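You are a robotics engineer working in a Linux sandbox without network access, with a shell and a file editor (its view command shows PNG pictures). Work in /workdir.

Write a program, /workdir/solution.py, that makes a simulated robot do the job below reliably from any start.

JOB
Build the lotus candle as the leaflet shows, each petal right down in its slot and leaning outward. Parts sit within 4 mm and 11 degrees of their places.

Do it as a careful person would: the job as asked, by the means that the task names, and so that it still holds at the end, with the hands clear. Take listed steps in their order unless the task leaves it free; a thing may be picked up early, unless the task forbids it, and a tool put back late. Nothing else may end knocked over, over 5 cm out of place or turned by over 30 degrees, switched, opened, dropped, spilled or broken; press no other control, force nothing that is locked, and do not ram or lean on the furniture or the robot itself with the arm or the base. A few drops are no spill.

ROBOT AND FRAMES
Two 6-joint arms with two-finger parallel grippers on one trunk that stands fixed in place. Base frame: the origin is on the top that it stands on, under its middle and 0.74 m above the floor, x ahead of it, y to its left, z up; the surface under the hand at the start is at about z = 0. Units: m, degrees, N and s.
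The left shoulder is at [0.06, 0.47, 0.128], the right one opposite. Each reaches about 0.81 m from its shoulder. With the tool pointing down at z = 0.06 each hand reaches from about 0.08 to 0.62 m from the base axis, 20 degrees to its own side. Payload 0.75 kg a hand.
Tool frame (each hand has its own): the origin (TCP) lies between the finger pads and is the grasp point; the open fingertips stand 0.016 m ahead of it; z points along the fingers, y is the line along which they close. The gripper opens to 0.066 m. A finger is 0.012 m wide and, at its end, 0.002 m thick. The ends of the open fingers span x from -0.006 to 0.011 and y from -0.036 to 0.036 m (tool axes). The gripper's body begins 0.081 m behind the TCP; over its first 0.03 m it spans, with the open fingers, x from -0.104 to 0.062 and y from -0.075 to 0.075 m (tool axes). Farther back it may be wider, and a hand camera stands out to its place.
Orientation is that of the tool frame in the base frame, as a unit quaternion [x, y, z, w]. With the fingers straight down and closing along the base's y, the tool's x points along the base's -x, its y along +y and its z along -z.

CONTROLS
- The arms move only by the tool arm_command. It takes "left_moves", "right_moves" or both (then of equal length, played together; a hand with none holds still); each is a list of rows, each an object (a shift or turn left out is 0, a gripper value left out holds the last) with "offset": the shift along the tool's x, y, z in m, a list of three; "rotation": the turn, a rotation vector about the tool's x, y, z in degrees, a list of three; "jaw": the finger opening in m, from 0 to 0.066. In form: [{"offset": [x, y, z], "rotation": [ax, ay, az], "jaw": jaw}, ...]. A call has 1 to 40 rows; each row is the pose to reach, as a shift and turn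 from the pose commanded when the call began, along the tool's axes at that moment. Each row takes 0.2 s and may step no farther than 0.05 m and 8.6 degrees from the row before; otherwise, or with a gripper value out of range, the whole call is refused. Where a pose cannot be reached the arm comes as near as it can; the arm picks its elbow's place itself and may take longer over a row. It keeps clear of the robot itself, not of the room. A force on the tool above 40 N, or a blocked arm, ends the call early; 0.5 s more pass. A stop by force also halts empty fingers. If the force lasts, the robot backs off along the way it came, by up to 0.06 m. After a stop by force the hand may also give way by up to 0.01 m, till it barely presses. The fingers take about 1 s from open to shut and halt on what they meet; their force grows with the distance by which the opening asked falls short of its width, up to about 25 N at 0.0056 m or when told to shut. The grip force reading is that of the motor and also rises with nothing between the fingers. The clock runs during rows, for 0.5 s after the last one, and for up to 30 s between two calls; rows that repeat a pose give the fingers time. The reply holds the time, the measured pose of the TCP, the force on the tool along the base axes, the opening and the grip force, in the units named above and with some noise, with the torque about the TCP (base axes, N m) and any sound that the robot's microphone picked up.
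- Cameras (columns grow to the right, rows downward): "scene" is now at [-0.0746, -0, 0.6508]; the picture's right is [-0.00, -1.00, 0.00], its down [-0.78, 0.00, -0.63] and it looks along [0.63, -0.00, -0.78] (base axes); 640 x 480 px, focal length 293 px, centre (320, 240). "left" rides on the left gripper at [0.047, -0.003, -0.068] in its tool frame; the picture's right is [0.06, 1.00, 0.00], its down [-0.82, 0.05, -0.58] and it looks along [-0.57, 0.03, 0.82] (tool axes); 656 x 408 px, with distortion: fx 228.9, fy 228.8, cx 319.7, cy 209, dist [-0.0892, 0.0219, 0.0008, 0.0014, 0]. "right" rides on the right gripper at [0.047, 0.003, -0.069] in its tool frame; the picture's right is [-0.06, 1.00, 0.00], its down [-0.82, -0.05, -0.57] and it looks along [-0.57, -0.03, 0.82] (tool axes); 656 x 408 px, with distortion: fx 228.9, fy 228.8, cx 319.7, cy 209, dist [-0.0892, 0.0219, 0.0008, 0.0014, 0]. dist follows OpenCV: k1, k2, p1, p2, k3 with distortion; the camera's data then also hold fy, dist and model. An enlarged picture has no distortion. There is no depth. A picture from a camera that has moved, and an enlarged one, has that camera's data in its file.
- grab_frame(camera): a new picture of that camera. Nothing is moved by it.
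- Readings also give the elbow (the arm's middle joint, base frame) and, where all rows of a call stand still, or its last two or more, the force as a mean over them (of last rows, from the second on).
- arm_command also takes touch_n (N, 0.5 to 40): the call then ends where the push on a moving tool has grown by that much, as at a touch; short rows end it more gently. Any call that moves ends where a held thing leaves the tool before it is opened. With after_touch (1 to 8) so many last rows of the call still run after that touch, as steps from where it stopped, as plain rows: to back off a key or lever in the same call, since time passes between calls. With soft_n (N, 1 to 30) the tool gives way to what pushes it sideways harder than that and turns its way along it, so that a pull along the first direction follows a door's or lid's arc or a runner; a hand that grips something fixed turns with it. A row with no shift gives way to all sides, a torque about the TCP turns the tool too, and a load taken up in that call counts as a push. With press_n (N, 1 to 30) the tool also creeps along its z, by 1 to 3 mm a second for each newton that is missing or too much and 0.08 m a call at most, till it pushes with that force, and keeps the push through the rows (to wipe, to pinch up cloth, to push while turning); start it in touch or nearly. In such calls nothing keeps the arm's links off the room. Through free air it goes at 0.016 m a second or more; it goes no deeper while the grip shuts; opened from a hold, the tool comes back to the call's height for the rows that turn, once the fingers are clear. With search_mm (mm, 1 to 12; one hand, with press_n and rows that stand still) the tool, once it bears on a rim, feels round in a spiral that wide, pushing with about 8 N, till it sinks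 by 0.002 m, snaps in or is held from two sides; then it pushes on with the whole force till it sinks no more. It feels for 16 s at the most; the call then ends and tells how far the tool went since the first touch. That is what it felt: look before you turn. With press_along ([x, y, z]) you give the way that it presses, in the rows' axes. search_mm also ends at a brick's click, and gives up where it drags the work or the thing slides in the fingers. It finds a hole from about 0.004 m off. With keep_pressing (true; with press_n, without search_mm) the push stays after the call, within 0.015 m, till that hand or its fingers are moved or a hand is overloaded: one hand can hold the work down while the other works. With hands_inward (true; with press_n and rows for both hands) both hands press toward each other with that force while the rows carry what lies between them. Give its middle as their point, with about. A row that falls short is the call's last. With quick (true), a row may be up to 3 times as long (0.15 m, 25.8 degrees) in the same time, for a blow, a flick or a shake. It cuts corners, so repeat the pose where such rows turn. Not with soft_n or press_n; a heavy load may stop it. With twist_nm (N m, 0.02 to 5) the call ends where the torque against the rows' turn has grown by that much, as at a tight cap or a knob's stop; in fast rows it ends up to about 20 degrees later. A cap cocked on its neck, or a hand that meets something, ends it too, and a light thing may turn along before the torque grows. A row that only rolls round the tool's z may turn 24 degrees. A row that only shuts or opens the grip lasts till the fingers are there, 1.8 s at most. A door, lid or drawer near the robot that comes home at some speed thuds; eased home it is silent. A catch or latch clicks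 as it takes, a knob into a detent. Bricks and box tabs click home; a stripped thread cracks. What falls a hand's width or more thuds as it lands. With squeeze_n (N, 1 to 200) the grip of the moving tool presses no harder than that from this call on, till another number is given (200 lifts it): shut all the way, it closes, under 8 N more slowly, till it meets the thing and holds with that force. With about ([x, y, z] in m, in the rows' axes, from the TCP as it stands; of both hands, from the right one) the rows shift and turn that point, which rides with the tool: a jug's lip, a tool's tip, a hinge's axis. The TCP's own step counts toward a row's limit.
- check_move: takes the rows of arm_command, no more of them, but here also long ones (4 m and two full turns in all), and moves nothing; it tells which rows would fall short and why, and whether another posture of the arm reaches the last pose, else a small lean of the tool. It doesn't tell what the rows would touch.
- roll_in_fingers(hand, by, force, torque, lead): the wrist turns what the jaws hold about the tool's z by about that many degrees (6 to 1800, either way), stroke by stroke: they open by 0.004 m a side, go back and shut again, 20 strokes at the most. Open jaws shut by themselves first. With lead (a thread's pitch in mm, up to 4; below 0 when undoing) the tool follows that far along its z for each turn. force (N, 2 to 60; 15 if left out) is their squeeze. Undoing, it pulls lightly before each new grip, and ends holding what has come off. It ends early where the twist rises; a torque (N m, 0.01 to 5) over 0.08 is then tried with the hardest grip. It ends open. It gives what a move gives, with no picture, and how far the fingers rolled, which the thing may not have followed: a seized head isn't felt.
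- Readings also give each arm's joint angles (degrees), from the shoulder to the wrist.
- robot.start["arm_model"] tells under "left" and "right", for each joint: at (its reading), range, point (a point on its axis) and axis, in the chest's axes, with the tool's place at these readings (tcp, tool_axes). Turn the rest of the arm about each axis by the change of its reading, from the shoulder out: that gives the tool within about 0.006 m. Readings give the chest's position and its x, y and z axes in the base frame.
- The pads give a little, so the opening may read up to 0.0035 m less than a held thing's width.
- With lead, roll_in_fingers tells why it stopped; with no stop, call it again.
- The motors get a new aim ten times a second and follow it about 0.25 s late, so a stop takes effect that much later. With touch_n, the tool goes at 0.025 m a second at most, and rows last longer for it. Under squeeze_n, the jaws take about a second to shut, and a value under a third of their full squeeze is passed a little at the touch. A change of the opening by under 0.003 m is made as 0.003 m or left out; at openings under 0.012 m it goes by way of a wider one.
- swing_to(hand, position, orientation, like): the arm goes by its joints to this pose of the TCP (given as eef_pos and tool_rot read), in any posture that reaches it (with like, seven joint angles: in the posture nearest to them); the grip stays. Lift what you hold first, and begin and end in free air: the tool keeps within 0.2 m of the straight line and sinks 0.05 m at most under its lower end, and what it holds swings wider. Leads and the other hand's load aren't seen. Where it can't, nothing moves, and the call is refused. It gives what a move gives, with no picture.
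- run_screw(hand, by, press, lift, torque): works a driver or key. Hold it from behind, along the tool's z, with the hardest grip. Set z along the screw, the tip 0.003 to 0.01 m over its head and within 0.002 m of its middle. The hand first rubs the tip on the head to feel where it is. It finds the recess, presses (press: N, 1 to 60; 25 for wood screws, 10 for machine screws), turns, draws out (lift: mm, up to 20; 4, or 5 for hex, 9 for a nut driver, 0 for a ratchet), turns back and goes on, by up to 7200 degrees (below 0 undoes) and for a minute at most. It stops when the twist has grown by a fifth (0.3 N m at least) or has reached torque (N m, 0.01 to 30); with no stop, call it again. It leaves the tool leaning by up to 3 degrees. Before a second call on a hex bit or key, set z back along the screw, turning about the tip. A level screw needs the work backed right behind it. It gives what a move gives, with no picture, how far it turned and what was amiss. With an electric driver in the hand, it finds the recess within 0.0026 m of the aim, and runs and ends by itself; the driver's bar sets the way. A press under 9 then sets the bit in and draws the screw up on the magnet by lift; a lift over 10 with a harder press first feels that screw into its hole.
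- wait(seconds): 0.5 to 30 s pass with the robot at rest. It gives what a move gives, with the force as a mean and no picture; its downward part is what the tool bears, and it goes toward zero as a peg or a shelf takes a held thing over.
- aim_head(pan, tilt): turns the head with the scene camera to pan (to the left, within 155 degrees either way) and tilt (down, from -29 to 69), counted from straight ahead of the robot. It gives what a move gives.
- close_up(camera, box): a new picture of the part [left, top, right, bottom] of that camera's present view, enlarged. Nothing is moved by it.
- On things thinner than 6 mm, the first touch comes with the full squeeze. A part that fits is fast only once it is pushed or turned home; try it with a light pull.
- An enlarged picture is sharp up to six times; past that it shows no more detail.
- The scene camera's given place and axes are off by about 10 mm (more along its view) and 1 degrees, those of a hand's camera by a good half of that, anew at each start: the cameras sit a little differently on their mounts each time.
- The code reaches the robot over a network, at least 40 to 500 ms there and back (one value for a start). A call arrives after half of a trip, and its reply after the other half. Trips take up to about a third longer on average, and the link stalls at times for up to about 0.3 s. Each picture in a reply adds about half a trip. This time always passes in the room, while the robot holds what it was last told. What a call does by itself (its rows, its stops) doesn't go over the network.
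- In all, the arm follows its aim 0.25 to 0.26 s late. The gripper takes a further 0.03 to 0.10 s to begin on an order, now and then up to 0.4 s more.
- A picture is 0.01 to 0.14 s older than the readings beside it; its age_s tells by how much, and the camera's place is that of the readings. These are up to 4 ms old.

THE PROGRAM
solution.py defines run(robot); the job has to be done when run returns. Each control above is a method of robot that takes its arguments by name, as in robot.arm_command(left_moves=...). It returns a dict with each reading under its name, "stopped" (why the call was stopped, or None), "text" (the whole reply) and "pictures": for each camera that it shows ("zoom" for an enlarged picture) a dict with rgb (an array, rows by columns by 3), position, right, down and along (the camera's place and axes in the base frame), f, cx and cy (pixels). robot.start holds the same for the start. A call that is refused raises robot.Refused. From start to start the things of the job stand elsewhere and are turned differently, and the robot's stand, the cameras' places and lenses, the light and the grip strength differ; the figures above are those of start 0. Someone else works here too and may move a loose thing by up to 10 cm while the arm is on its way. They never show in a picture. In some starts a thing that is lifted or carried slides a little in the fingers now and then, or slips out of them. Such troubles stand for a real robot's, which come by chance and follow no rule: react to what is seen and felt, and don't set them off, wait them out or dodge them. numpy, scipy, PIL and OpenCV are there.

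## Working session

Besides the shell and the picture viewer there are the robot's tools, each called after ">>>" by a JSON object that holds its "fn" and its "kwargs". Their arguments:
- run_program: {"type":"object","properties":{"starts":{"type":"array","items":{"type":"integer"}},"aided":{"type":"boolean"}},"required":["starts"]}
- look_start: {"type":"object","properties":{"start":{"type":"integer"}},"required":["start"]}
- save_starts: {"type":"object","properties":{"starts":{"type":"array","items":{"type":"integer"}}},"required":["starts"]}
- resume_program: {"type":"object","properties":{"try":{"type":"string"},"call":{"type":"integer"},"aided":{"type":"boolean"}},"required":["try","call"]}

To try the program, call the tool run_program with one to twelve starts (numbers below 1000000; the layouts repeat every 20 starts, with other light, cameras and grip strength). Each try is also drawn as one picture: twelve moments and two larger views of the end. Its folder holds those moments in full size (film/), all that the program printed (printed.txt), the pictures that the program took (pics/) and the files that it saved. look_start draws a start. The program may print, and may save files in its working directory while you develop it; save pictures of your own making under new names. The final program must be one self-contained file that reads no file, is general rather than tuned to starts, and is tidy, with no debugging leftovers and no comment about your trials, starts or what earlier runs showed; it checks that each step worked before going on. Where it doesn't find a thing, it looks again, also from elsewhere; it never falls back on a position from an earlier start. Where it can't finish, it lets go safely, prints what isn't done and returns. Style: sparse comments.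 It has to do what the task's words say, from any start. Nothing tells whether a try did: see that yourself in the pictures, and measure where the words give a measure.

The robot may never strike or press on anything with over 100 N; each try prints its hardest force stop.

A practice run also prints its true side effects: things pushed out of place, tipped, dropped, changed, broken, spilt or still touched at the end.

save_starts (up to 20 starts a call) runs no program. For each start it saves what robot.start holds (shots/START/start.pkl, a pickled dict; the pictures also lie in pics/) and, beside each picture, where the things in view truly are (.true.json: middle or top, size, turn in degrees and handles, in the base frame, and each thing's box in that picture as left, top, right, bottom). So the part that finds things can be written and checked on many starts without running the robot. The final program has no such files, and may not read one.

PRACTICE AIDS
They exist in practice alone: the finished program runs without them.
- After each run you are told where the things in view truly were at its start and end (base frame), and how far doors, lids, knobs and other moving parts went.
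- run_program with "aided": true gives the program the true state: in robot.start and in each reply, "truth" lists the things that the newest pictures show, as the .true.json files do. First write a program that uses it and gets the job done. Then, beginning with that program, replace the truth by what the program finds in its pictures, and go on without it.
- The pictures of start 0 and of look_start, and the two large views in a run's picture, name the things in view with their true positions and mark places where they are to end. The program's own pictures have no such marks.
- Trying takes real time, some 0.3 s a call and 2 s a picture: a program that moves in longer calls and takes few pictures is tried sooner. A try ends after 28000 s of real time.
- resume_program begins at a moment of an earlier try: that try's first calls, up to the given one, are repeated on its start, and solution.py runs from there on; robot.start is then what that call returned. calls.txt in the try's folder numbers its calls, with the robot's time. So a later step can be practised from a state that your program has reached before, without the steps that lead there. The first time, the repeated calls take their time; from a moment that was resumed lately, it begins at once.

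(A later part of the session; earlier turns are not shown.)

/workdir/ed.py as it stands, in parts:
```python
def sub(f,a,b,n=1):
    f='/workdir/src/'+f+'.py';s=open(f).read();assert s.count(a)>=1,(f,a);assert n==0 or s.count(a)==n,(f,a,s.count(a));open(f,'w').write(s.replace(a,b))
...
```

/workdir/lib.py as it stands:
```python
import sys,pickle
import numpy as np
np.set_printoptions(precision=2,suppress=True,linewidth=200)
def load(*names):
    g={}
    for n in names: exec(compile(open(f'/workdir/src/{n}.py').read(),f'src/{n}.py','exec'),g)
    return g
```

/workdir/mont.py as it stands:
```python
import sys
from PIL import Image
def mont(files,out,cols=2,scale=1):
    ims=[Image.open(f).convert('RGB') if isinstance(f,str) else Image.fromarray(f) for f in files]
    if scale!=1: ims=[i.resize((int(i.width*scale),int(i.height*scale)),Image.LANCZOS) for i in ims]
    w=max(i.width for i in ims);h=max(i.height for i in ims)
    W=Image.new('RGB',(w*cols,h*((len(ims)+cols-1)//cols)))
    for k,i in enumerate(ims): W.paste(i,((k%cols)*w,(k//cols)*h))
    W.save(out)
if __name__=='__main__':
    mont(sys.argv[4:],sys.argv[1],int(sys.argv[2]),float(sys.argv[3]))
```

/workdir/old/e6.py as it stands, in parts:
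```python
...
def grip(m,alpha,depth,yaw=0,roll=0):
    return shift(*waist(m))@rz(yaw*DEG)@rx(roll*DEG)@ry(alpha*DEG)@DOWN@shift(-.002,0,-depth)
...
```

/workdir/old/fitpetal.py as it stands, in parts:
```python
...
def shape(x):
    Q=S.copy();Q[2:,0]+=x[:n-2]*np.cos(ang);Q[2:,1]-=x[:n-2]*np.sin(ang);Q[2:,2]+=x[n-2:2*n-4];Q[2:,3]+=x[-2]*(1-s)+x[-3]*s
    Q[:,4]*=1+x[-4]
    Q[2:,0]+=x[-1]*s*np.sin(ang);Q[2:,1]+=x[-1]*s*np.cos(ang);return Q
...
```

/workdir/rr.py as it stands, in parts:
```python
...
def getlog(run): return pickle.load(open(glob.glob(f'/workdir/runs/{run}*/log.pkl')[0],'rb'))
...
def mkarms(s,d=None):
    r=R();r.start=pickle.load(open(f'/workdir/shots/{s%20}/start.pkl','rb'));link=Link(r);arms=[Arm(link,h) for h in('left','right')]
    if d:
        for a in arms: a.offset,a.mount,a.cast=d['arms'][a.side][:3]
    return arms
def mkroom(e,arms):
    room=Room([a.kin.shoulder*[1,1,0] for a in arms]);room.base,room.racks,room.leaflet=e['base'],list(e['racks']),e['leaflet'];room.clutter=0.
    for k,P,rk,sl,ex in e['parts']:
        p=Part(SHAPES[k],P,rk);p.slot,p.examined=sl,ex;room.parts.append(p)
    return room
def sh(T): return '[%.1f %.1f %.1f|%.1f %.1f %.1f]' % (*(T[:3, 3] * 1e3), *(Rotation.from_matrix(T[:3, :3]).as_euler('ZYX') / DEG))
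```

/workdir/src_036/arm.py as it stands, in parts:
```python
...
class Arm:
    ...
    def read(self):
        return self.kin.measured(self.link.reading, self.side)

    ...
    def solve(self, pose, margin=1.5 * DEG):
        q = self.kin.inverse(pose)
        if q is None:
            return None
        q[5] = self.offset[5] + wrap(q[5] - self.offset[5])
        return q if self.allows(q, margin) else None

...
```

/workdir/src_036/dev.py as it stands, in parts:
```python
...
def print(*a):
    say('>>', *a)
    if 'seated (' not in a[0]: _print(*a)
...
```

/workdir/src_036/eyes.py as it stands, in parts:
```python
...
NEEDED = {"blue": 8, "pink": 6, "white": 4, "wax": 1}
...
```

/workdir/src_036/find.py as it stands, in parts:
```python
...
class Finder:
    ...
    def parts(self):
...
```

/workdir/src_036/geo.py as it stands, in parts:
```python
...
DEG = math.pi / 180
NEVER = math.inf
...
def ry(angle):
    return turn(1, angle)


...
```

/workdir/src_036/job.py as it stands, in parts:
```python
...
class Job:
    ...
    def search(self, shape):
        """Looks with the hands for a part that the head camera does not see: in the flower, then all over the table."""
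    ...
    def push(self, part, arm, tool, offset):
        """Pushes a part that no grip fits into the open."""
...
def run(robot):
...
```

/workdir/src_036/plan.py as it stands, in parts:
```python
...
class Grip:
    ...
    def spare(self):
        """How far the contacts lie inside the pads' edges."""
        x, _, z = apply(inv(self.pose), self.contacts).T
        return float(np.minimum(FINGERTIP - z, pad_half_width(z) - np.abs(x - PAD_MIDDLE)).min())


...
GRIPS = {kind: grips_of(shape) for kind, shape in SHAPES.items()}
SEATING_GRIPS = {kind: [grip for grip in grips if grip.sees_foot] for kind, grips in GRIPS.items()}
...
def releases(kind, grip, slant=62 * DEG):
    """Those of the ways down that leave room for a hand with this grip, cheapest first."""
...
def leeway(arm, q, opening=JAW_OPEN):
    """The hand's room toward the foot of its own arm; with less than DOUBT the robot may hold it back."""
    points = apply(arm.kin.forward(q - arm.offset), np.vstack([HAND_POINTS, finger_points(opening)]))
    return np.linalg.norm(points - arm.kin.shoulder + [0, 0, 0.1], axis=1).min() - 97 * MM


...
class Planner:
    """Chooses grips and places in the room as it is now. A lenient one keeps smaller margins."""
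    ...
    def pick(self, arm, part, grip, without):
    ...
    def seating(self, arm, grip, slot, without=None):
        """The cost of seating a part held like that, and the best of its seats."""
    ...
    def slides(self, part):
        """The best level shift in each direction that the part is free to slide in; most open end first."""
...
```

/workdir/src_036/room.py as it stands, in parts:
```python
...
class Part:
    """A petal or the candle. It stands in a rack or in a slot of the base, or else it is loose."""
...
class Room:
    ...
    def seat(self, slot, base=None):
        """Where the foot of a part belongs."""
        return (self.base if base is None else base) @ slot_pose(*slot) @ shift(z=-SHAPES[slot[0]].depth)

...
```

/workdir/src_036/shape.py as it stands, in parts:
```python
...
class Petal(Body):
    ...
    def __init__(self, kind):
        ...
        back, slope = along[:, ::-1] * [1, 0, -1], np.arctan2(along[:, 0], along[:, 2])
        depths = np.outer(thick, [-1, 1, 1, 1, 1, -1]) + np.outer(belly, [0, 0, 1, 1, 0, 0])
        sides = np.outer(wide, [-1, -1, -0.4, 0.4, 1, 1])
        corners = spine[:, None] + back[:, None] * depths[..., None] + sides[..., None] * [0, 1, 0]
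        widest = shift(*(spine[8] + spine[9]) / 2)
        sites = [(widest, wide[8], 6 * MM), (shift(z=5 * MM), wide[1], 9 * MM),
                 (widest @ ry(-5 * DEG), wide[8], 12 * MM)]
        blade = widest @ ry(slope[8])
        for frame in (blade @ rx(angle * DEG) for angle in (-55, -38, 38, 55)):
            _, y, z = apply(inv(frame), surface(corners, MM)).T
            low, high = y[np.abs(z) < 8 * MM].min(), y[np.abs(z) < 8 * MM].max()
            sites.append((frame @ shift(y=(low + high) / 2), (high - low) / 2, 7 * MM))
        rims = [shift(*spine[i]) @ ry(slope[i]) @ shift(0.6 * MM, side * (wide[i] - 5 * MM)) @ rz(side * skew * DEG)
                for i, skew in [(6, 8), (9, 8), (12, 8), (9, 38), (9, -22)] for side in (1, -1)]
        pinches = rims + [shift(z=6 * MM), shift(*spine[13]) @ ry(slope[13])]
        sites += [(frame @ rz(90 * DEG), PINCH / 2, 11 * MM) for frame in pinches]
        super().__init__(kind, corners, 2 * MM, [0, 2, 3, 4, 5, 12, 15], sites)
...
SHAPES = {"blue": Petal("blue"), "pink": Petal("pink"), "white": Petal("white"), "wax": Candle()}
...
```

View /workdir/v/a.png

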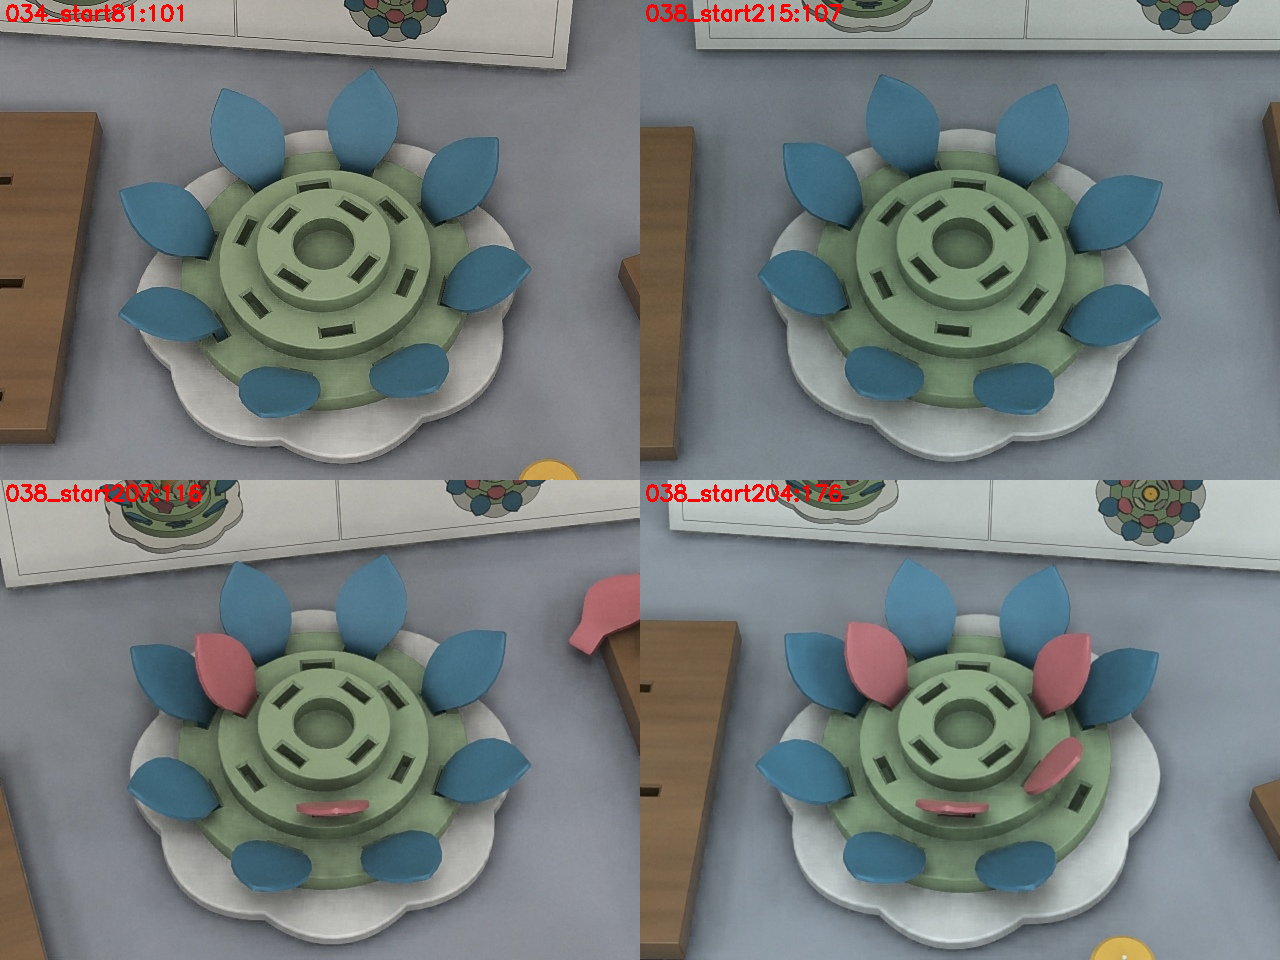

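```bash
cd /workdir && grep -n "survey\|plan \|Trouble\|make_room\|push\|identify\|examine\|jaw 0\|DROP\|>>" runs/038_start216/dev.txt | sed -n '/seated (12/,$p' | cut -c1-170 | head -50; echo; for r in 037_start116 033_start96; do echo $r; cat runs/$r/printed.txt | grep -v "is seated" | head; done; grep -n "survey\|plan \|Trouble\|make_room\|push\|identify\|examine\|jaw 0\|DROP\|>>\|lay" runs/033_start96/dev.txt | sed -n '/seated (11/,/seated (14/p' | cut -c1-170 | head -40
```

```text
303:1196.9 #456 >> The pink petal is seated (12 of 19).
304:1196.9 #456 plan 5s w37 right R [305.5 -365.0 7.9|6.9 2.8 0.9]->('pink', 4) p0 k0.5 c0.7 open13
306:1210.1 #460   jaw 0.0 -> 35.3
318:1232.6 #474 >> The pink petal is seated (13 of 19).
319:1232.6 #474 plan 16s w48 right L [211.7 -443.3 2.0|-111.6 67.7 0.7]->('table', ('pink', 2)) p-83 k4.0 c10.6 open13
323:1273.5 #486   jaw 0.0 -> 15.7
325:1277.1 #488 >> Trouble: the grip missed the pink petal
328:1287.6 #498 survey 43s v163 2 piL(169,-457) whR(375,-281) whR(379,-333) whR(382,-386) whR(385,-438) waL(171,-121) seated 13
329:1287.6 #498 examine 
332:1325.9 #502 identify 7s [164, 165] None
333:1325.9 #502 >> Trouble: no pink petal where one was seen
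336:1339.4 #512 survey 36s v168 2 whR(375,-281) whR(379,-333) whR(382,-386) whR(385,-438) waL(171,-121) seated 13
337:1339.4 #512 plan 0s None
338:1339.4 #512 plan 0s None
340:1488.2 #563 examine 
343:1496.9 #567 identify 4s [190, 191] None
344:1496.9 #567 >> Trouble: no pink petal where one was seen
347:1507.6 #577 survey 21s v194 2 whR(375,-281) whR(379,-333) whR(382,-386) whR(385,-438) waL(171,-121) seated 13
348:1507.6 #577 plan 0s None
349:1507.6 #577 plan 0s None
351:1676.5 #642 >> Not seated: pink petal 3, white petal 1, white petal 2, white petal 3, white petal 4, candle 1

037_start116
The pink petal is not as expected; looking again.
The pink petal is not as expected; looking again.
The lotus candle is built.
033_start96
Trouble: out of the right arm's reach
The pink petal is not as expected; looking again.
Trouble: stopped in row 5 (right hand): the held thing left the tool; the commanded pose is now the measured one
The lotus candle is built.
time 1122 calls 598 seated 19
257: 721.4 #374 >> The pink petal is seated (11 of 19).
258: 721.4 #374 plan 2s w37 right R [305.8 -364.6 7.9|6.2 2.8 0.7]->('pink', 0) p0 k0.0 c0.1 open13
260: 733.8 #379   jaw 0.0 -> 35.9
273: 750.4 #391 >> The pink petal is seated (12 of 19).
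274: 750.4 #391 plan 2s w37 right R [310.6 -435.0 7.9|7.9 2.9 0.6]->('pink', 4) p0 k0.5 c0.7 open13
276: 760.6 #395   jaw 0.0 -> 35.6
288: 782.3 #408 >> The pink petal is seated (13 of 19).
289: 782.3 #408 plan 5s w48 right L [212.3 -442.9 2.1|-109.9 67.7 2.0]->('table', ('pink', 2)) p-83 k4.0 c10.5 open13
292: 804.1 #414 >> The pink petal is not as expected; looking again.
293: 804.1 #414 examine 
295: 813.7 #418 identify 0s [146, 147] ('[211.4 -442.8 2.1|-112.5 68.3 -1.1]', False)
296: 813.7 #418 plan 5s w41 right L [211.4 -442.8 2.1|-112.5 68.3 -1.1]->('table', ('pink', 2)) p-91 k4.0 c11.6 open13
299: 834.3 #426   jaw 0.0 -> 37.2
301: 836.1 #428 lay [118.7 -180.0 13.0|180.0 77.3 0.0]
304: 851.8 #433 plan 0s w37 right L [118.4 -180.0 2.3|180.0 68.8 0.0]->('pink', 2) p-30 k0.0 c1.1 open13
306: 868.5 #440   jaw 0.0 -> 35.9
319: 891.4 #454 >> The pink petal is seated (14 of 19).
```

>>> {"fn": "look_start", "kwargs": {"start": 236}}

```text
time_s: 0.0
left_eef_pos: [0.3422, 0.0921, 0.2212]
left_tool_rot: [0.001, 1.0, 0.006, -0.004]
left_contact_force: [0.1, -0.6, 1.0]
left_wrist_torque: [0.03, 0.03, -0.04]
left_opening: 0.0659
left_grasp_force: 0.1
left_joint angles: [53.2, 24.3, 0.0, 57.2, 0.0, 99.4, 53.1]
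left_elbow: [0.1669, 0.3269, 0.3768]
right_eef_pos: [0.3649, -0.2876, 0.2465]
right_tool_rot: [0.0, 1.0, -0.004, -0.005]
right_contact_force: [0.7, -0.2, 0.0]
right_wrist_torque: [-0.03, 0.03, -0.02]
right_opening: 0.0659
right_grasp_force: 0.0
right_joint angles: [31.0, -0.2, 0.0, 86.8, -0.1, 94.1, 30.9]
right_elbow: [0.11, -0.4403, 0.4281]
chest position: [-0.0002, -0.0001, 0.1281]
chest axes: [[1.0, -0.0002, 0.0], [0.0002, 1.0, 0.0], [0.0, 0.0, 1.0]]
head pan, tilt: [-8.8, 59.1]
pictures: runs/039_start236/pics/000_scene.png, runs/039_start236/pics/000_right.png, runs/039_start236/pics/000_left.png
```

```bash
cd /workdir && sed -n 319,333p runs/038_start216/dev.txt | cut -c1-150; python sv2.py 038_start216:160 038_start216:164 038_start216:165 038_start216:190 033_start96:145 033_start96:147; cat src/arm.py
```

```text
1232.6 #474 plan 16s w48 right L [211.7 -443.3 2.0|-111.6 67.7 0.7]->('table', ('pink', 2)) p-83 k4.0 c10.6 open13
1261.7 #478 CALL check_move None ['every row is in reach']
1264.4 #480   v160 part 0.70 n90 [1.0 -0.3 0.2|-1.0 0.3 -0.2]
1271.8 #485   glide miss [ 0.9 -0.3  2.8]
1273.5 #486   jaw 0.0 -> 15.7
1275.1 #487   jaw 61.5 -> 58.5
1277.1 #488 >> Trouble: the grip missed the pink petal
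1277.1 #488 recover 
1287.6 #497   v162 base 0.82 n918 [0.1 -0.1 -0.2|-0.1 0.0 0.0]
1287.6 #498 survey 43s v163 2 piL(169,-457) whR(375,-281) whR(379,-333) whR(382,-386) whR(385,-438) waL(171,-121) seated 13
1287.6 #498 examine 
1325.9 #502    part_at 0.19
1325.9 #502    part_at 0.14
1325.9 #502 identify 7s [164, 165] None
1325.9 #502 >> Trouble: no pink petal where one was seen


# ---------------------------------------------------------------- moving an arm

ROW_SHIFT, ROW_TURN = 0.046, 8.2 * DEG
JAW_OPEN = 0.066


class Trouble(Exception):
    """A step did not go as planned."""


class Stopped(Trouble):
    """A move ended early: on force, short of its goal or because something left the fingers."""


class Arm:
    """Moves in true joint angles: the readings plus their calibrated offsets."""

    def __init__(self, link, side):
        self.link, self.side = link, side
        self.kin = Kinematics(link.reading, side)
        self.offset = np.zeros(6)
        self.mount = inv(self.kin.forward(self.read)) @ given_pose(link.robot.start["pictures"][side])
        self.given_mount = self.mount.copy()
        self.cast = np.zeros(2)
        self.command = self.read
        self.learned = np.zeros((2, 6))

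    @property
    def read(self):
        return self.kin.measured(self.link.reading, self.side)

    @property
    def q(self):
        return self.read + self.offset

    @property
    def pose(self):
        return self.kin.forward(self.q)

    @property
    def opening(self):
        return self.link.reading[self.side + "_opening"]

    def solve(self, pose, margin=1.5 * DEG):
        q = self.kin.inverse(pose)
        if q is None:
            return None
        q[5] = self.offset[5] + wrap(q[5] - self.offset[5])
        return q if self.allows(q, margin) else None

    def allows(self, q, margin=1.5 * DEG):
        within = q is not None and self.kin.margin(q - self.offset) > margin
        return within and q[4] > 12 * DEG and q[2] > 20 * DEG + margin

    def lead(self, q, way):
        """How far the command must be from q for the joints to hold there, or to move that way."""
        frames = self.kin.frames(q)
        axes = self.kin.axes(frames)
        masses = [(1, 0.55, frames[2]), (2, 1.1, frames[3]), (4, 1.0, frames[5] @ shift(x=0.09))]
        load = np.zeros(6)
        for last, mass, T in masses:
            for j in range(1, last + 1):
                arm = T[:3, 3] - frames[j][:3, 3]
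                load[j] += mass * (arm[0] * axes[j, 1] - arm[1] * axes[j, 0])
        sag = -load * np.array([0, 1.13, 0.7, 2.5, 2.5, 0]) * DEG
        friction = np.array([0.15, 0.55, 0.42, 0.16, 0.18, 0.2]) * DEG + np.array([0, 0.42, 0, 0, 0, 0]) * np.abs(sag)
        up, down = sag + friction + self.learned[0], sag - friction + self.learned[1]
        return (up + down) / 2 + way * (up - down) / 2

    def swing(self, q):
        """Goes to q by an absolute command, so that the commanded pose is known again."""
        command = q - self.offset + self.lead(q, np.zeros(6))
        T = self.kin.forward(command)
        self.link.call("swing_to", hand=self.side, position=T[:3, 3].tolist(),
                       orientation=Rotation.from_matrix(T[:3, :3]).as_quat().tolist(),
                       like=np.insert(command / DEG, 2, 0.0).tolist())
        self.command = command

    def rows(self, commands):
        origin = inv(self.kin.forward(self.command))
        steps = [to_vector(origin @ self.kin.forward(command)) for command in commands[:40]]
        return [{"offset": v[:3].tolist(), "rotation": (v[3:] / DEG).tolist()}
                for v in itertools.takewhile(lambda v: norm(v[3:]) < 172 * DEG, steps)]

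    def would_fall_short(self, postures):
        rows = self.rows([q - self.offset for q in postures])
        return "fall short" in self.link.call("check_move", **{self.side + "_moves": rows})["text"]

    def lose_command(self, reason):
        self.command = self.read + self.lead(self.q, np.zeros(6))
        raise Stopped(reason)

    def send(self, commands, jaw, **options):
        """Plays joint commands as rows, in as many calls as that takes."""
        while commands:
            rows = self.rows(commands)
            if jaw is not None:
                rows[0]["jaw"] = float(min(jaw, JAW_OPEN))
            reply = self.link.call("arm_command", **{self.side + "_moves": rows}, **options)
            self.command, commands = commands[len(rows) - 1], commands[len(rows):]
            if reply["stopped"] or "out of reach" in reply["text"]:
                self.lose_command(reply["stopped"] or f"the {self.side} arm fell short")

    def follow(self, *legs, jaw=None, learn=True):
        """Runs through legs, each of joint waypoints and a share of the top speed; leaves the joints unstrained."""
        start = self.q
        points = []
        for path, pace in legs:
            points += timed(self.kin, [points[-1] if points else start] + list(path), pace)
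        commands, way = [], np.zeros(6)
        for before, q in zip([start] + points, points):
            step = q - before
            way = np.where(np.abs(step) > 0.003 * DEG, np.sign(step), way)
            if len(legs) == len(legs[0][0]) == 1:
                way = np.clip((points[-1] - start) / (0.06 * DEG), -1, 1)
            commands.append(q - self.offset + self.lead(q, way))
        goal = points[-1]
        commands += [commands[-1], goal - self.offset + self.lead(goal, np.zeros(6))]
        self.send(within_row_limits(self.kin, self.command, commands), jaw)
        if gap(self.pose, self.kin.forward(goal))[0] > 25 * MM:
            self.lose_command(f"the {self.side} arm fell short")
        if learn and np.abs(goal - self.q).max() < 2 * DEG:
            miss = np.clip(goal - self.q, -0.6 * DEG, 0.6 * DEG)
            for j in np.flatnonzero(np.abs(way) > 0.9):
                self.learned[int(way[j] < 0), j] += 0.25 * miss[j]
            self.learned = np.clip(self.learned, -0.8 * DEG, 0.8 * DEG)

    def set_jaw(self, opening, **options):
        self.send([self.command] * 2, opening, **options)

    def glide(self, goal, pace, **options):
        self.follow((self.line(goal), pace), **options)

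    def settle(self, goal, slack=0.6 * MM, weights=(1, 1, 1)):
        """Corrects what the joints' friction has left over."""
        for _ in range(3):
            if norm((self.pose - goal)[:3, 3] * weights) > slack:
                self.glide(goal, 0.2)

    def line(self, goal, start=None):
        """Joint waypoints along the straight way to a tool pose."""
        q = self.q if start is None else start
        origin = self.kin.forward(q)
        far, turned = gap(origin, goal)
        count = int(max(far / 0.012, turned / (6 * DEG))) + 1
        path = []
        for i in range(1, count + 1):
            q = self.kin.inverse(blend(origin, goal, i / count), q)
            if not self.allows(q, 0.0):
                raise Trouble(f"the {self.side} arm cannot go straight there")
            path.append(q)
        return path


def row_share(A, B):
    far, turned = gap(A, B)
    return max(far / ROW_SHIFT, turned / ROW_TURN)


def timed(kin, path, pace):
    """One point a row along the joint path, easing in and out."""
    fine = [path[0]]
    for a, b in zip(path, path[1:]):
        count = int(np.abs(b - a).max() / (8 * DEG)) + 1
        fine += [a + (b - a) * i / count for i in range(1, count + 1)]
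    poses = [kin.forward(q) for q in fine]
    costs = [max(row_share(A, B), np.abs(b - a).max() / (12 * DEG), 1e-6)
             for A, B, a, b in zip(poses, poses[1:], fine, fine[1:])]
    clock = np.r_[0, np.cumsum(costs)] / (0.9 * pace)
    count = int(math.ceil(clock[-1] + (1.0 if clock[-1] > 1 else 0.0)))
    speeds = np.ones(count)
    if count > 2:
        speeds[0], speeds[-1] = 0.6, 0.4
    times = np.cumsum(speeds) / speeds.sum() * clock[-1]
    return list(np.array([np.interp(times, clock, column) for column in np.array(fine).T]).T)


def within_row_limits(kin, start, commands):
    out = []
    for before, command in zip([start] + commands, commands):
        count = int(row_share(kin.forward(before), kin.forward(command)) / 1.02) + 1
        count += count > 1
        out += [before + (command - before) * i / count for i in range(1, count + 1)]
    return out


class Link:
    """The robot and its newest readings."""

    def __init__(self, robot):
        self.robot = robot
        self.reading = robot.start

    def call(self, name, **arguments):
        reply = getattr(self.robot, name)(**arguments)
        if "time_s" in reply:
            self.reading = reply
        return reply
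```

View /workdir/v/a.png

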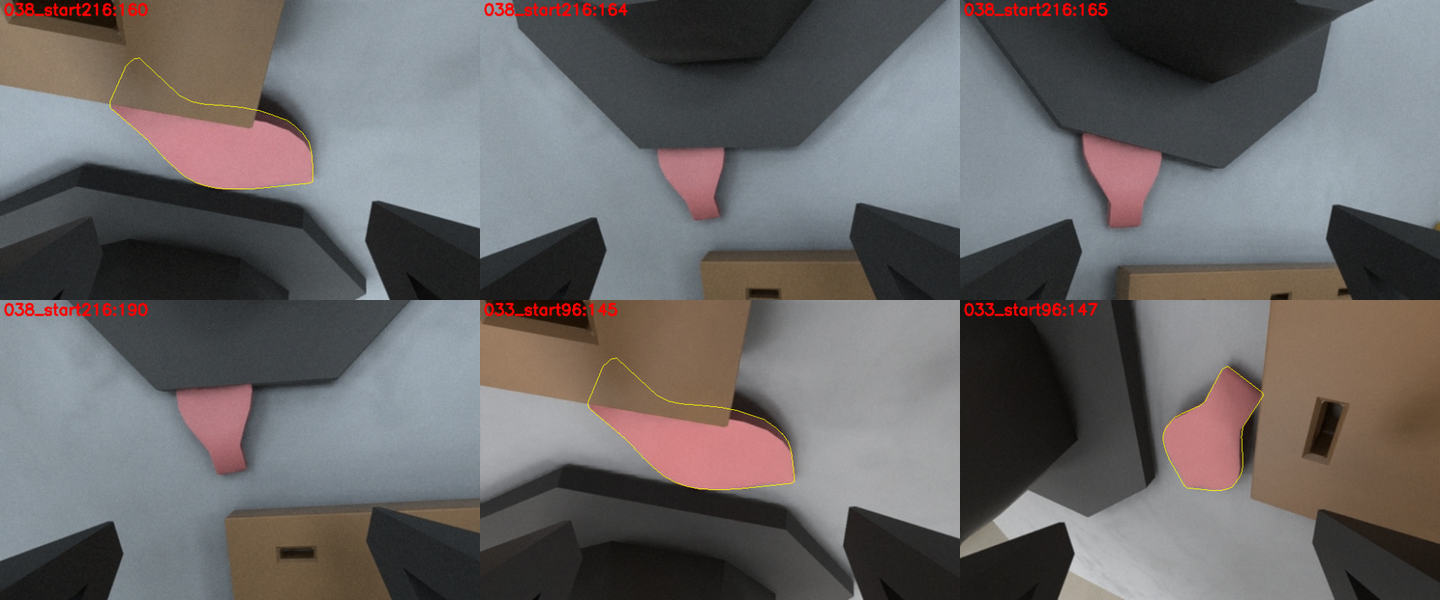

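View /workdir/runs/039_start236/pics/000_scene.png

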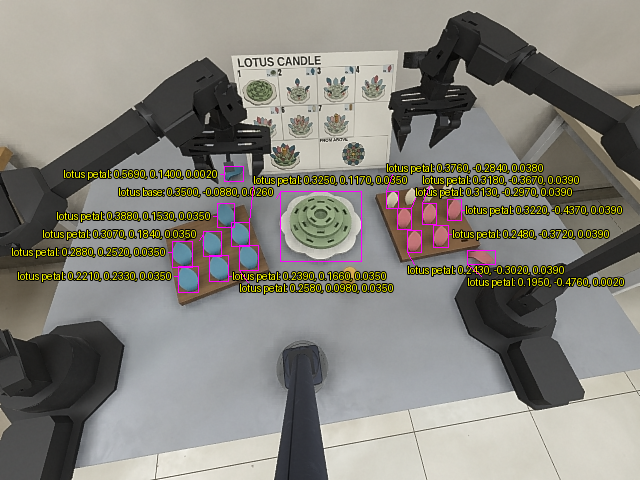

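```bash
cd /workdir && grep -h "plan .* w4[3-9]\|plan .* w5\|plan .*k4.0" runs/0{28,29,30,31,32,33,34,35,38}_*/dev.txt | wc -l; cat > t47.py <<'EOF'
# outcome of each exotic pick in the logs
import glob,re,collections
C=collections.defaultdict(list)
for f in sorted(glob.glob('/workdir/runs/0*/dev.txt')):
    if int(f.split('/')[-2][:3])<27: continue
    cur=None;L=open(f).read().split('\n')
    for i,l in enumerate(L):
        m=re.search(r'plan \d+s w(\d+) (\w+) (\w) (\[.*\])->(.*) p(-?\d+) k([\d.]+) c([\d.]+) open(\d+)',l)
        if m: cur=m;continue
        if 'make_room' in l or 'DROP' in l: cur=None
        if cur and 'jaw 0.0 ->' in l:
            got=float(l.split('->')[1]);nxt=' '.join(L[i+1:i+5])
            out='missed' if 'grip missed' in nxt else 'left' if 'left the' in nxt and 'DROP' not in nxt else 'ok'
            kind=re.search(r'blue|pink|white|wax',cur[5])[0]
            if cur[3]=='L': C[kind,int(cur[1]),'k4' if cur[7]=='4.0' else 'k<1' if float(cur[7])<1 else 'k1+'].append((out,f.split('/')[-2],got))
            cur=None
for k in sorted(C):
    v=C[k];print(k,len(v),collections.Counter(o for o,_,_ in v).most_common(),[(r,g) for o,r,g in v if o!='ok'][:6], [g for _,_,g in v][:8] if k[2]=='k4' else '')
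EOF
python t47.py
cat > t48.py <<'EOF'
from rr import *
d=getlog('038_start216');arms=mkarms(216,d);room=mkroom(d['log'][160]['room'],arms)
part=[p for p in room.parts if p.shape.kind=='pink' and not p.slot][0];print(sh(part.pose),part.middle,[sh(r) for r in room.racks])
for len_ in (False,True):
    P=Planner(room,arms,len_);t=time.time()
    H=[h for h in (P.pick(arms[1],part,g,part) for g in GRIPS['pink']) if h]
    print('lenient',len_,len(H),time.time()-t)
    for h in sorted(H,key=lambda h:h.cost)[:25]:
        tool=h.source@h.grip.pose;q=arms[1].solve(tool)
        print('  w%.0f k%.1f c%.1f p%.0f spare %.1f leeway %.0f open %.0f'%(h.grip.width*1e3,h.grip.cost,h.cost,h.grip.pitch/DEG,h.grip.spare()*1e3,leeway(arms[1],q,h.grip.opening)*1e3,(h.grip.opening-h.grip.width)*1e3),np.round(h.grip.contacts.mean(0)*1e3),np.round(tool[:3,2],2),np.round(tool[:3,1],2),min([w[0] for w in releases('pink',h.grip,P.slant)]+[99]))
t=time.time();print([np.round(s*1e3) for s in P.slides(part)]);p=P.push(part);print(p and (sh(p[1]),p[2]),time.time()-t)
EOF
python t48.py
```

```text
55
[211.7 -443.3 2.0|-111.6 67.7 0.7] [ 0.2  -0.48  0.01] ['[303.6 187.5 -0.3|15.4 0.3 -0.0]', '[322.4 -364.8 -0.2|3.5 0.2 0.2]']
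lenient False 12 0.5757672786712646
  w48 k4.0 c9.3 p-83 spare 1.7 leeway 22 open 13 [ 9. -1. 36.] [-0.57 -0.01 -0.82] [ 0.23 -0.96 -0.14] 0.25720103943402806
  w48 k4.0 c9.7 p-83 spare 1.7 leeway 22 open 13 [ 9. -1. 36.] [-0.57 -0.01 -0.82] [-0.23  0.96  0.14] 0.25720103943402806
  w41 k4.0 c10.1 p-91 spare 2.9 leeway 16 open 13 [10. -1. 37.] [-0.5  -0.19 -0.84] [-0.5   0.86  0.1 ] 0.23233322816247678
  w41 k4.0 c10.2 p-91 spare 2.9 leeway 16 open 13 [10. -1. 37.] [-0.5  -0.19 -0.84] [ 0.5  -0.86 -0.1 ] 0.23233322816248025
  w41 k4.0 c10.3 p-82 spare 2.5 leeway 15 open 13 [10. -1. 37.] [-0.37 -0.1  -0.92] [-0.5   0.86  0.1 ] 0.2276405215158128
  w48 k4.0 c10.3 p-76 spare 1.8 leeway 23 open 6 [ 9. -1. 36.] [-0.42  0.03 -0.9 ] [-0.23  0.96  0.14] 0.24160987236299444
  w41 k4.0 c10.4 p-82 spare 2.5 leeway 15 open 13 [10. -1. 37.] [-0.37 -0.1  -0.92] [ 0.5  -0.86 -0.1 ] 0.22764052151581834
  w48 k4.0 c10.5 p-76 spare 1.8 leeway 23 open 6 [ 9. -1. 36.] [-0.42  0.03 -0.9 ] [ 0.23 -0.96 -0.14] 0.24160987236299722
  w48 k4.0 c10.8 p-69 spare 1.8 leeway 21 open 6 [ 9. -1. 36.] [-0.27  0.08 -0.96] [-0.23  0.96  0.14] 0.23906372990254565
  w41 k4.0 c11.0 p-74 spare 2.7 leeway 12 open 13 [10. -1. 37.] [-0.23 -0.02 -0.97] [-0.5   0.86  0.1 ] 0.22322250028879634
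  w48 k4.0 c11.3 p-69 spare 1.8 leeway 22 open 6 [ 9. -1. 36.] [-0.27  0.08 -0.96] [ 0.23 -0.96 -0.14] 0.2390637299025415
  w41 k4.0 c11.8 p-74 spare 2.7 leeway 9 open 13 [10. -1. 37.] [-0.23 -0.02 -0.97] [ 0.5  -0.86 -0.1 ] 0.22322250028879564
lenient True 13 0.7764146327972412
  w48 k4.0 c9.0 p-83 spare 1.7 leeway 22 open 13 [ 9. -1. 36.] [-0.57 -0.01 -0.82] [-0.23  0.96  0.14] 0.25720103943402806
  w48 k4.0 c9.1 p-76 spare 1.3 leeway 23 open 13 [ 9. -1. 36.] [-0.42  0.03 -0.9 ] [-0.23  0.96  0.14] 0.25440145522793706
  w48 k4.0 c9.2 p-76 spare 1.3 leeway 23 open 13 [ 9. -1. 36.] [-0.42  0.03 -0.9 ] [ 0.23 -0.96 -0.14] 0.25440145522793983
  w48 k4.0 c9.3 p-83 spare 1.7 leeway 22 open 13 [ 9. -1. 36.] [-0.57 -0.01 -0.82] [ 0.23 -0.96 -0.14] 0.25720103943402806
  w48 k4.0 c9.4 p-69 spare 1.3 leeway 21 open 13 [ 9. -1. 36.] [-0.27  0.08 -0.96] [-0.23  0.96  0.14] 0.2518553127674945
  w48 k4.0 c10.0 p-69 spare 1.3 leeway 22 open 13 [ 9. -1. 36.] [-0.27  0.08 -0.96] [ 0.23 -0.96 -0.14] 0.25185531276748824
  w41 k4.0 c10.1 p-91 spare 2.9 leeway 16 open 13 [10. -1. 37.] [-0.5  -0.19 -0.84] [-0.5   0.86  0.1 ] 0.23233322816247678
  w41 k4.0 c10.2 p-91 spare 2.9 leeway 16 open 13 [10. -1. 37.] [-0.5  -0.19 -0.84] [ 0.5  -0.86 -0.1 ] 0.23233322816248025
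  w41 k4.0 c10.3 p-82 spare 2.5 leeway 15 open 13 [10. -1. 37.] [-0.37 -0.1  -0.92] [-0.5   0.86  0.1 ] 0.2276405215158128
  w41 k4.0 c10.4 p-82 spare 2.5 leeway 15 open 13 [10. -1. 37.] [-0.37 -0.1  -0.92] [ 0.5  -0.86 -0.1 ] 0.22764052151581834
  w41 k4.0 c11.0 p-74 spare 2.7 leeway 12 open 13 [10. -1. 37.] [-0.23 -0.02 -0.97] [-0.5   0.86  0.1 ] 0.22322250028879634
  w41 k4.0 c11.2 p-101 spare 2.2 leeway 16 open 13 [10. -1. 37.] [-0.62 -0.27 -0.74] [ 0.5  -0.86 -0.1 ] 0.23715803471194963
  w41 k4.0 c11.8 p-74 spare 2.7 leeway 9 open 13 [10. -1. 37.] [-0.23 -0.02 -0.97] [ 0.5  -0.86 -0.1 ] 0.22322250028879564
[array([-40., 150.,   0.]), array([ -0., -60.,   0.]), array([-16., -58.,   0.]), array([ 0., 60.,  0.]), array([-13., -22.,   0.]), array([-12.,  22.,   0.])]
('[213.3 -516.4 20.2|118.5 -9.8 -162.5]', array([-0.04,  0.15,  0.  ])) 0.4776442050933838Traceback (most recent call last):
  File "/workdir/t47.py", line 14, in <module>
    kind=re.search(r'blue|pink|white|wax',cur[5])[0]
         ~~~~~~~~~~~~~~~~~~~~~~~~~~~~~~~~~~~~~~~~^^^
TypeError: 'NoneType' object is not subscriptable
```

```bash
cd /workdir && sed -i "s/kind=re.search(r'blue|pink|white|wax',cur\[5\])\[0\]/kind=(re.search(r'blue|pink|white|wax',cur[5]) or ['?'])[0]/" t47.py && python t47.py | cut -c1-250; grep -h -A12 " push $" runs/0{28,33,34,35,38}_*/dev.txt | grep "push \|survey\|Trouble\|identify\|miss" | cut -c1-140 | head -50
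```

```text
('?', 8, 'k4') 1 [('ok', 1)] [] [3.5]
('?', 31, 'k<1') 4 [('ok', 4)] [] 
('?', 37, 'k<1') 1 [('ok', 1)] [] 
('blue', 8, 'k4') 2 [('ok', 2)] [] [3.5, 3.8]
('blue', 16, 'k1+') 23 [('ok', 23)] [] 
('blue', 41, 'k1+') 2 [('ok', 2)] [] 
('blue', 41, 'k4') 2 [('ok', 2)] [] [39.8, 39.8]
('blue', 41, 'k<1') 325 [('ok', 325)] [] 
('blue', 44, 'k4') 4 [('ok', 4)] [] [42.0, 42.5, 41.7, 41.2]
('blue', 51, 'k4') 3 [('missed', 2), ('ok', 1)] [('038_start212', 0.0), ('038_start216', 43.4)] [44.9, 0.0, 43.4]
('pink', 8, 'k4') 2 [('ok', 2)] [] [3.6, 3.4]
('pink', 16, 'k1+') 88 [('ok', 87), ('left', 1)] [('028_start67', 15.3)] 
('pink', 37, 'k1+') 2 [('ok', 2)] [] 
('pink', 37, 'k<1') 105 [('ok', 104), ('left', 1)] [('033_start79', 35.9)] 
('pink', 41, 'k4') 7 [('ok', 7)] [] [37.2, 37.9, 37.7, 38.0, 37.9, 38.0, 38.2]
('pink', 48, 'k4') 9 [('missed', 9)] [('034_start88', 10.4), ('034_start90', 39.7), ('034_start90', 39.5), ('038_start202', 39.8), ('038_start207', 4.6), ('038_start209', 36.4)] [10.4, 39.7, 39.5, 39.8, 4.6, 36.4, 9.7, 15.7]
('wax', 31, 'k<1') 71 [('ok', 69), ('left', 2)] [('033_start79', 29.2), ('033_start96', 29.4)] 
('white', 7, 'k4') 1 [('ok', 1)] [] [3.0]
('white', 8, 'k4') 2 [('ok', 2)] [] [3.6, 3.6]
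('white', 16, 'k1+') 3 [('ok', 3)] [] 
('white', 31, 'k1+') 1 [('missed', 1)] [('034_start86', 4.5)] 
('white', 31, 'k4') 16 [('ok', 16)] [] [30.3, 30.2, 30.2, 30.2, 30.2, 30.3, 30.4, 30.1]
('white', 31, 'k<1') 227 [('ok', 226), ('missed', 1)] [('038_start202', 3.6)] 
 426.1 #213 push 
 451.7 #223   glide miss [-1.3  0.5 -1.7]
 456.9 #231 survey 6s v83 2 blL(453,294) piR(279,-270) piR(281,-340) piR(352,-337) piR(349,-267) piR(354,-407) piL(155,-349) whR(412,-256) w
 473.8 #235 identify 0s [84, 85] ('[454.4 255.6 1.5|92.9 52.8 -0.4]', False)
 790.2 #417 push 
 810.7 #425   glide miss [ 2.5 -4.6  2.7]
 812.4 #426   glide miss [1.7 0.3 2. ]
 814.5 #427   glide miss [1.8 0.7 0.9]
 820.4 #435 survey 9s v150 2 piL(169,-437) whR(387,-318) whR(393,-266) whR(381,-370) whR(375,-423) waL(171,-122) seated 13
1427.2 #684 push 
1437.0 #691 push 
1451.5 #699 push 
1468.3 #707 push 
1488.6 #710 push 
1502.5 #714 push 
1511.9 #719 push 
1529.6 #723 push 
 536.3 #246 push 
 562.0 #254   glide miss [ 0.6 -0.5  1.9]
 569.0 #256   glide miss [ 0.7 -3.   6. ]
 570.5 #257   glide miss [1.2 2.3 6. ]
 579.6 #266 survey 1s v89 2 blL(448,287) piR(279,-270) piR(282,-340) piR(349,-267) piR(352,-337) piR(354,-407) piL(155,-348) whR(414,-308) w
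 595.5 #270 identify 0s [90, 91] ('[442.4 249.0 1.5|83.9 53.0 0.0]', False)
1100.9 #542 push 
1125.8 #550   glide miss [-1.7  0.1  2.6]
1132.8 #559 survey 2s v179 2 piL(332,-240) whR(422,-294) whR(420,-347) whR(417,-399) whR(415,-452) waL(133,-175) seated 13
1145.5 #563 identify 1s [180, 181] ('[296.6 -252.0 2.1|15.5 68.0 -1.7]', False)
 788.9 #395 push 
 821.3 #411 survey 3s v133 2 piR(276,-376) piR(268,-446) piR(337,-455) piR(346,-385) piL(342,-170) whR(419,-314) whR(413,-366) whR(400,-471)
 833.4 #415 identify 1s [134, 135] ('[362.2 -202.9 20.7|161.1 34.5 39.8]', False)
 833.4 #415 push 
 868.6 #431 survey 4s v139 2 piR(276,-376) piR(268,-446) piR(346,-385) piR(337,-455) piL(336,-187) whR(419,-314) whR(413,-366) whR(400,-471)
 884.0 #435 identify 1s [140, 141] ('[349.5 -222.3 1.1|94.5 38.4 -0.1]', False)
1100.3 #547 push 
1134.9 #565 survey 4s v183 2 whR(419,-314) whR(406,-419) whR(413,-366) whR(400,-471) waL(170,-210) seated 13
1153.0 #571 identify 1s [185, 186] ('[448.9 -148.4 12.1|36.6 -59.7 -179.6]', False)
1117.3 #454 push 
1143.2 #463   glide miss [1.7 0.3 2.6]
1144.4 #464   glide miss [-1.4  0.6  1.7]
1153.9 #473 survey 3s v163 2 piL(242,-186) whR(375,-239) whR(375,-291) whR(375,-344) whR(375,-396) waL(135,-73) seated 13
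1168.3 #477 identify 2s [164, 165] ('[283.9 -199.7 2.2|161.0 68.2 -3.7]', False)
1168.3 #477 push 
1213.3 #495 survey 6s v169 2 piL(249,-186) whR(375,-239) whR(375,-344) whR(375,-291) whR(375,-396) waL(135,-73) seated 13
1229.5 #499 identify 6s [170, 171] ('[293.5 -206.3 7.1|179.5 75.1 23.5]', False)
1270.4 #503   glide miss [-0.4  2.7  4.3]
1299.4 #521 push 
1323.5 #526   glide miss [ 2.3 -1.3 -1. ]
1332.1 #529   glide miss [2.8 2.4 3.9]
1333.7 #530   glide miss [-0.1  3.1  2.4]
1341.9 #539 survey 3s v181 2 piL(180,-202) whR(374,-292) whR(374,-239) whR(375,-344) whR(375,-397) waL(135,-73) seated 13
```

```bash
cd /workdir && python - <<'EOF'
from ed import *
sub('shape','for angle in (-55, -38, 38, 55))','for angle in (-38, 38))')
EOF
grep -n "NEVER" src/geo.py; cat > t49.py <<'EOF'
from rr import *
import sys
def one(run):
    d=getlog(run);arms=mkarms(int(run.split('start')[1]),d);room=mkroom(d['room'],arms);out=[run]
    for kind,before in (('blue',[]),('pink',['blue']),('white',['blue','pink'])):
        row=[]
        for i in range(NEEDED[kind]):
            r=[]
            for full in (False,True):
                room.parts=[]
                for k in before+[kind]*full:
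                    for j in range(NEEDED[k]):
                        if (k,j)!=(kind,i):
                            p=Part(SHAPES[k],room.seat((k,j))@ry(2*DEG));p.slot=(k,j);room.parts.append(p)
                P=Planner(room,arms,True)
                r.append(min([round(g.pitch/DEG) for g in SEATING_GRIPS[kind] if g.cost<1.1 and g.cost!=1 for a in arms if P.seating(a,g,(kind,i))[0]<NEVER]+[99]))
            row.append('%d/%d'%tuple(r))
        out.append(' '.join(row))
    return ' | '.join(out)
if __name__=='__main__':
    from multiprocessing import Pool
    ds=sorted(d.split('/')[-1] for r in sys.argv[1:] for d in glob.glob(f'/workdir/runs/{r}_*'))
    with Pool(2) as p: print('\n'.join(p.map(one,ds,1)))
EOF
time python t49.py 038 034
```

```text
16:NEVER = math.inf
034_start81 | -41/-41 -41/-41 -41/-41 -41/-41 -41/-41 -41/-41 -41/-41 -41/-41 | -51/-50 -51/-50 -51/-50 -51/-50 -51/-51 -51/-50 | -50/-30 -50/-30 -50/-30 -50/-30
034_start83 | -41/-41 -41/-41 -41/-41 -41/-41 -41/-41 -41/-41 -41/-41 -41/-41 | -51/-51 -51/-50 -51/-51 -51/-50 -51/-51 -51/-50 | -50/-30 -50/-30 -50/-30 -50/-30
034_start84 | -41/-41 -41/-41 -41/-41 -41/-41 -41/-41 -41/-41 -41/-41 -41/-41 | -51/-50 -51/-50 -51/-50 -51/-50 -51/-50 -51/-50 | -50/-30 -50/-30 -50/-30 -50/-30
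034_start85 | -41/-41 -41/-41 -41/-41 -41/-41 -41/-41 -41/-41 -41/-41 -41/-41 | -51/-50 -51/-50 -51/-50 -51/-50 -51/-50 -51/-50 | -50/-30 -50/-30 -50/-30 -50/-30
034_start86 | -41/-41 -41/-41 -41/-41 -41/-41 -41/-41 -41/-41 -41/-41 -41/-41 | -51/-50 -51/-51 -51/-50 -41/-41 -51/-50 -51/-50 | -50/-30 -50/-30 -50/-30 -50/-30
034_start87 | -41/-41 -41/-41 -41/-41 -41/-41 -41/-41 -41/-41 -41/-41 -41/-41 | -51/-50 -41/-41 -51/-50 -51/-50 -51/-50 -51/-50 | -50/-30 -50/-30 -50/-30 -50/-30
034_start88 | -41/-41 -41/-41 -41/-41 -41/-41 -41/-41 -41/-41 -41/-41 -41/-41 | -51/-51 -51/-50 -51/-50 -51/-50 -51/-50 -51/-50 | -50/-30 -50/-30 -50/-30 -50/-30
034_start89 | -41/-41 -41/-41 -41/-41 -41/-41 -41/-41 -41/-41 -41/-41 -41/-41 | -51/-51 -51/-50 -51/-50 -51/-51 -51/-50 -51/-51 | -50/-30 -50/-30 -41/-20 -50/-30
034_start90 | -41/-41 -41/-41 -41/-41 -41/-41 -41/-41 -41/-41 -41/-41 -41/-41 | -51/-50 -51/-50 -51/-50 -51/-50 -51/-50 -51/-51 | -50/-30 -50/-30 -41/-30 -50/-30
034_start91 | -41/-41 -41/-41 -41/-41 -41/-41 -41/-41 -41/-41 -41/-41 -41/-41 | -51/-50 -51/-50 -51/-50 -51/-51 -51/-50 -51/-50 | -50/-30 -50/-30 -20/-20 -50/-30
038_start202 | -41/-41 -41/-41 -41/-41 -41/-41 -41/-41 -41/-41 -41/-41 -41/-41 | -51/-51 -51/-50 -51/-50 -51/-50 -51/-51 -51/-51 | -50/-30 -50/-30 -41/-20 -50/-30
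038_start203 | -41/-41 -41/-41 -41/-41 -41/-41 -41/-41 -41/-41 -41/-41 -41/-41 | -51/-51 -51/-50 -51/-50 -51/-50 -51/-50 -51/-50 | -50/-30 -50/-30 -50/-30 -50/-30
038_start204 | -41/-41 -41/-41 -41/-41 -41/-41 -41/-41 -41/-41 -41/-41 -41/-41 | -51/-50 -51/-50 -51/-50 -51/-50 -51/-50 -51/-50 | -50/-30 -50/-30 -50/-30 -50/-30
038_start207 | -41/-41 -41/-41 -41/-41 -41/-41 -41/-41 -41/-41 -41/-41 -41/-41 | -51/-50 -41/-41 -51/-50 -51/-50 -51/-50 -51/-51 | -50/-30 -50/-30 -50/-30 -50/-30
038_start209 | -41/-41 -41/-41 -41/-41 -41/-41 -41/-41 -41/-41 -41/-41 -41/-41 | -51/-51 -51/-50 -51/-51 -51/-51 -51/-50 -51/-50 | -50/-30 -50/-30 -41/-20 -50/-30
038_start210 | -41/-41 -41/-41 -41/-41 -41/-41 -41/-41 -41/-41 -41/-41 -41/-41 | -51/-50 -51/-50 -51/-50 -51/-50 -51/-50 -51/-50 | -50/-30 -50/-30 -41/-30 -50/-30
038_start211 | -41/-41 -41/-41 -41/-41 -41/-41 -41/-41 -41/-41 -41/-41 -41/-41 | -51/-51 -51/-50 -51/-50 -51/-51 -51/-50 -51/-50 | -50/-30 -50/-30 -20/-20 -50/-30
038_start212 | -41/-41 -41/-41 -41/-41 -41/-41 -41/-41 -41/-41 -41/-41 -41/-41 | -51/-51 -51/-50 -51/-50 -51/-50 -51/-50 -51/-50 | -50/-30 -50/-30 -50/-30 -50/-30
038_start215 | -41/-41 -41/-41 -41/-41 -41/-41 -41/-41 -41/-41 -41/-41 -41/-41 | -51/-51 -51/-51 -51/-50 -51/-51 -51/-50 -51/-50 | -50/-30 -50/-30 -50/-30 -50/-30
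038_start216 | -41/-41 -41/-41 -41/-41 -41/-41 -41/-41 -41/-41 -41/-41 -41/-41 | -51/-51 -51/-50 -51/-51 -51/-50 -51/-50 -51/-51 | -50/-30 -50/-30 -20/-20 -50/-30
038_start217 | -41/-41 -41/-41 -41/-41 -41/-41 -41/-41 -30/-30 -41/-41 -41/-41 | -51/-50 -51/-50 -51/-50 -51/-51 -51/-50 -51/-50 | -50/-30 -50/-30 -20/-20 -50/-30
038_start218 | -41/-41 -41/-41 -41/-41 -41/-41 -41/-41 -30/-30 -41/-41 -41/-41 | -51/-51 -41/-41 -51/-50 -51/-50 -51/-50 -51/-50 | -50/-30 -50/-30 -20/-20 -50/-30
real	1m14.033s
user	2m17.297s
sys	0m4.595s
```

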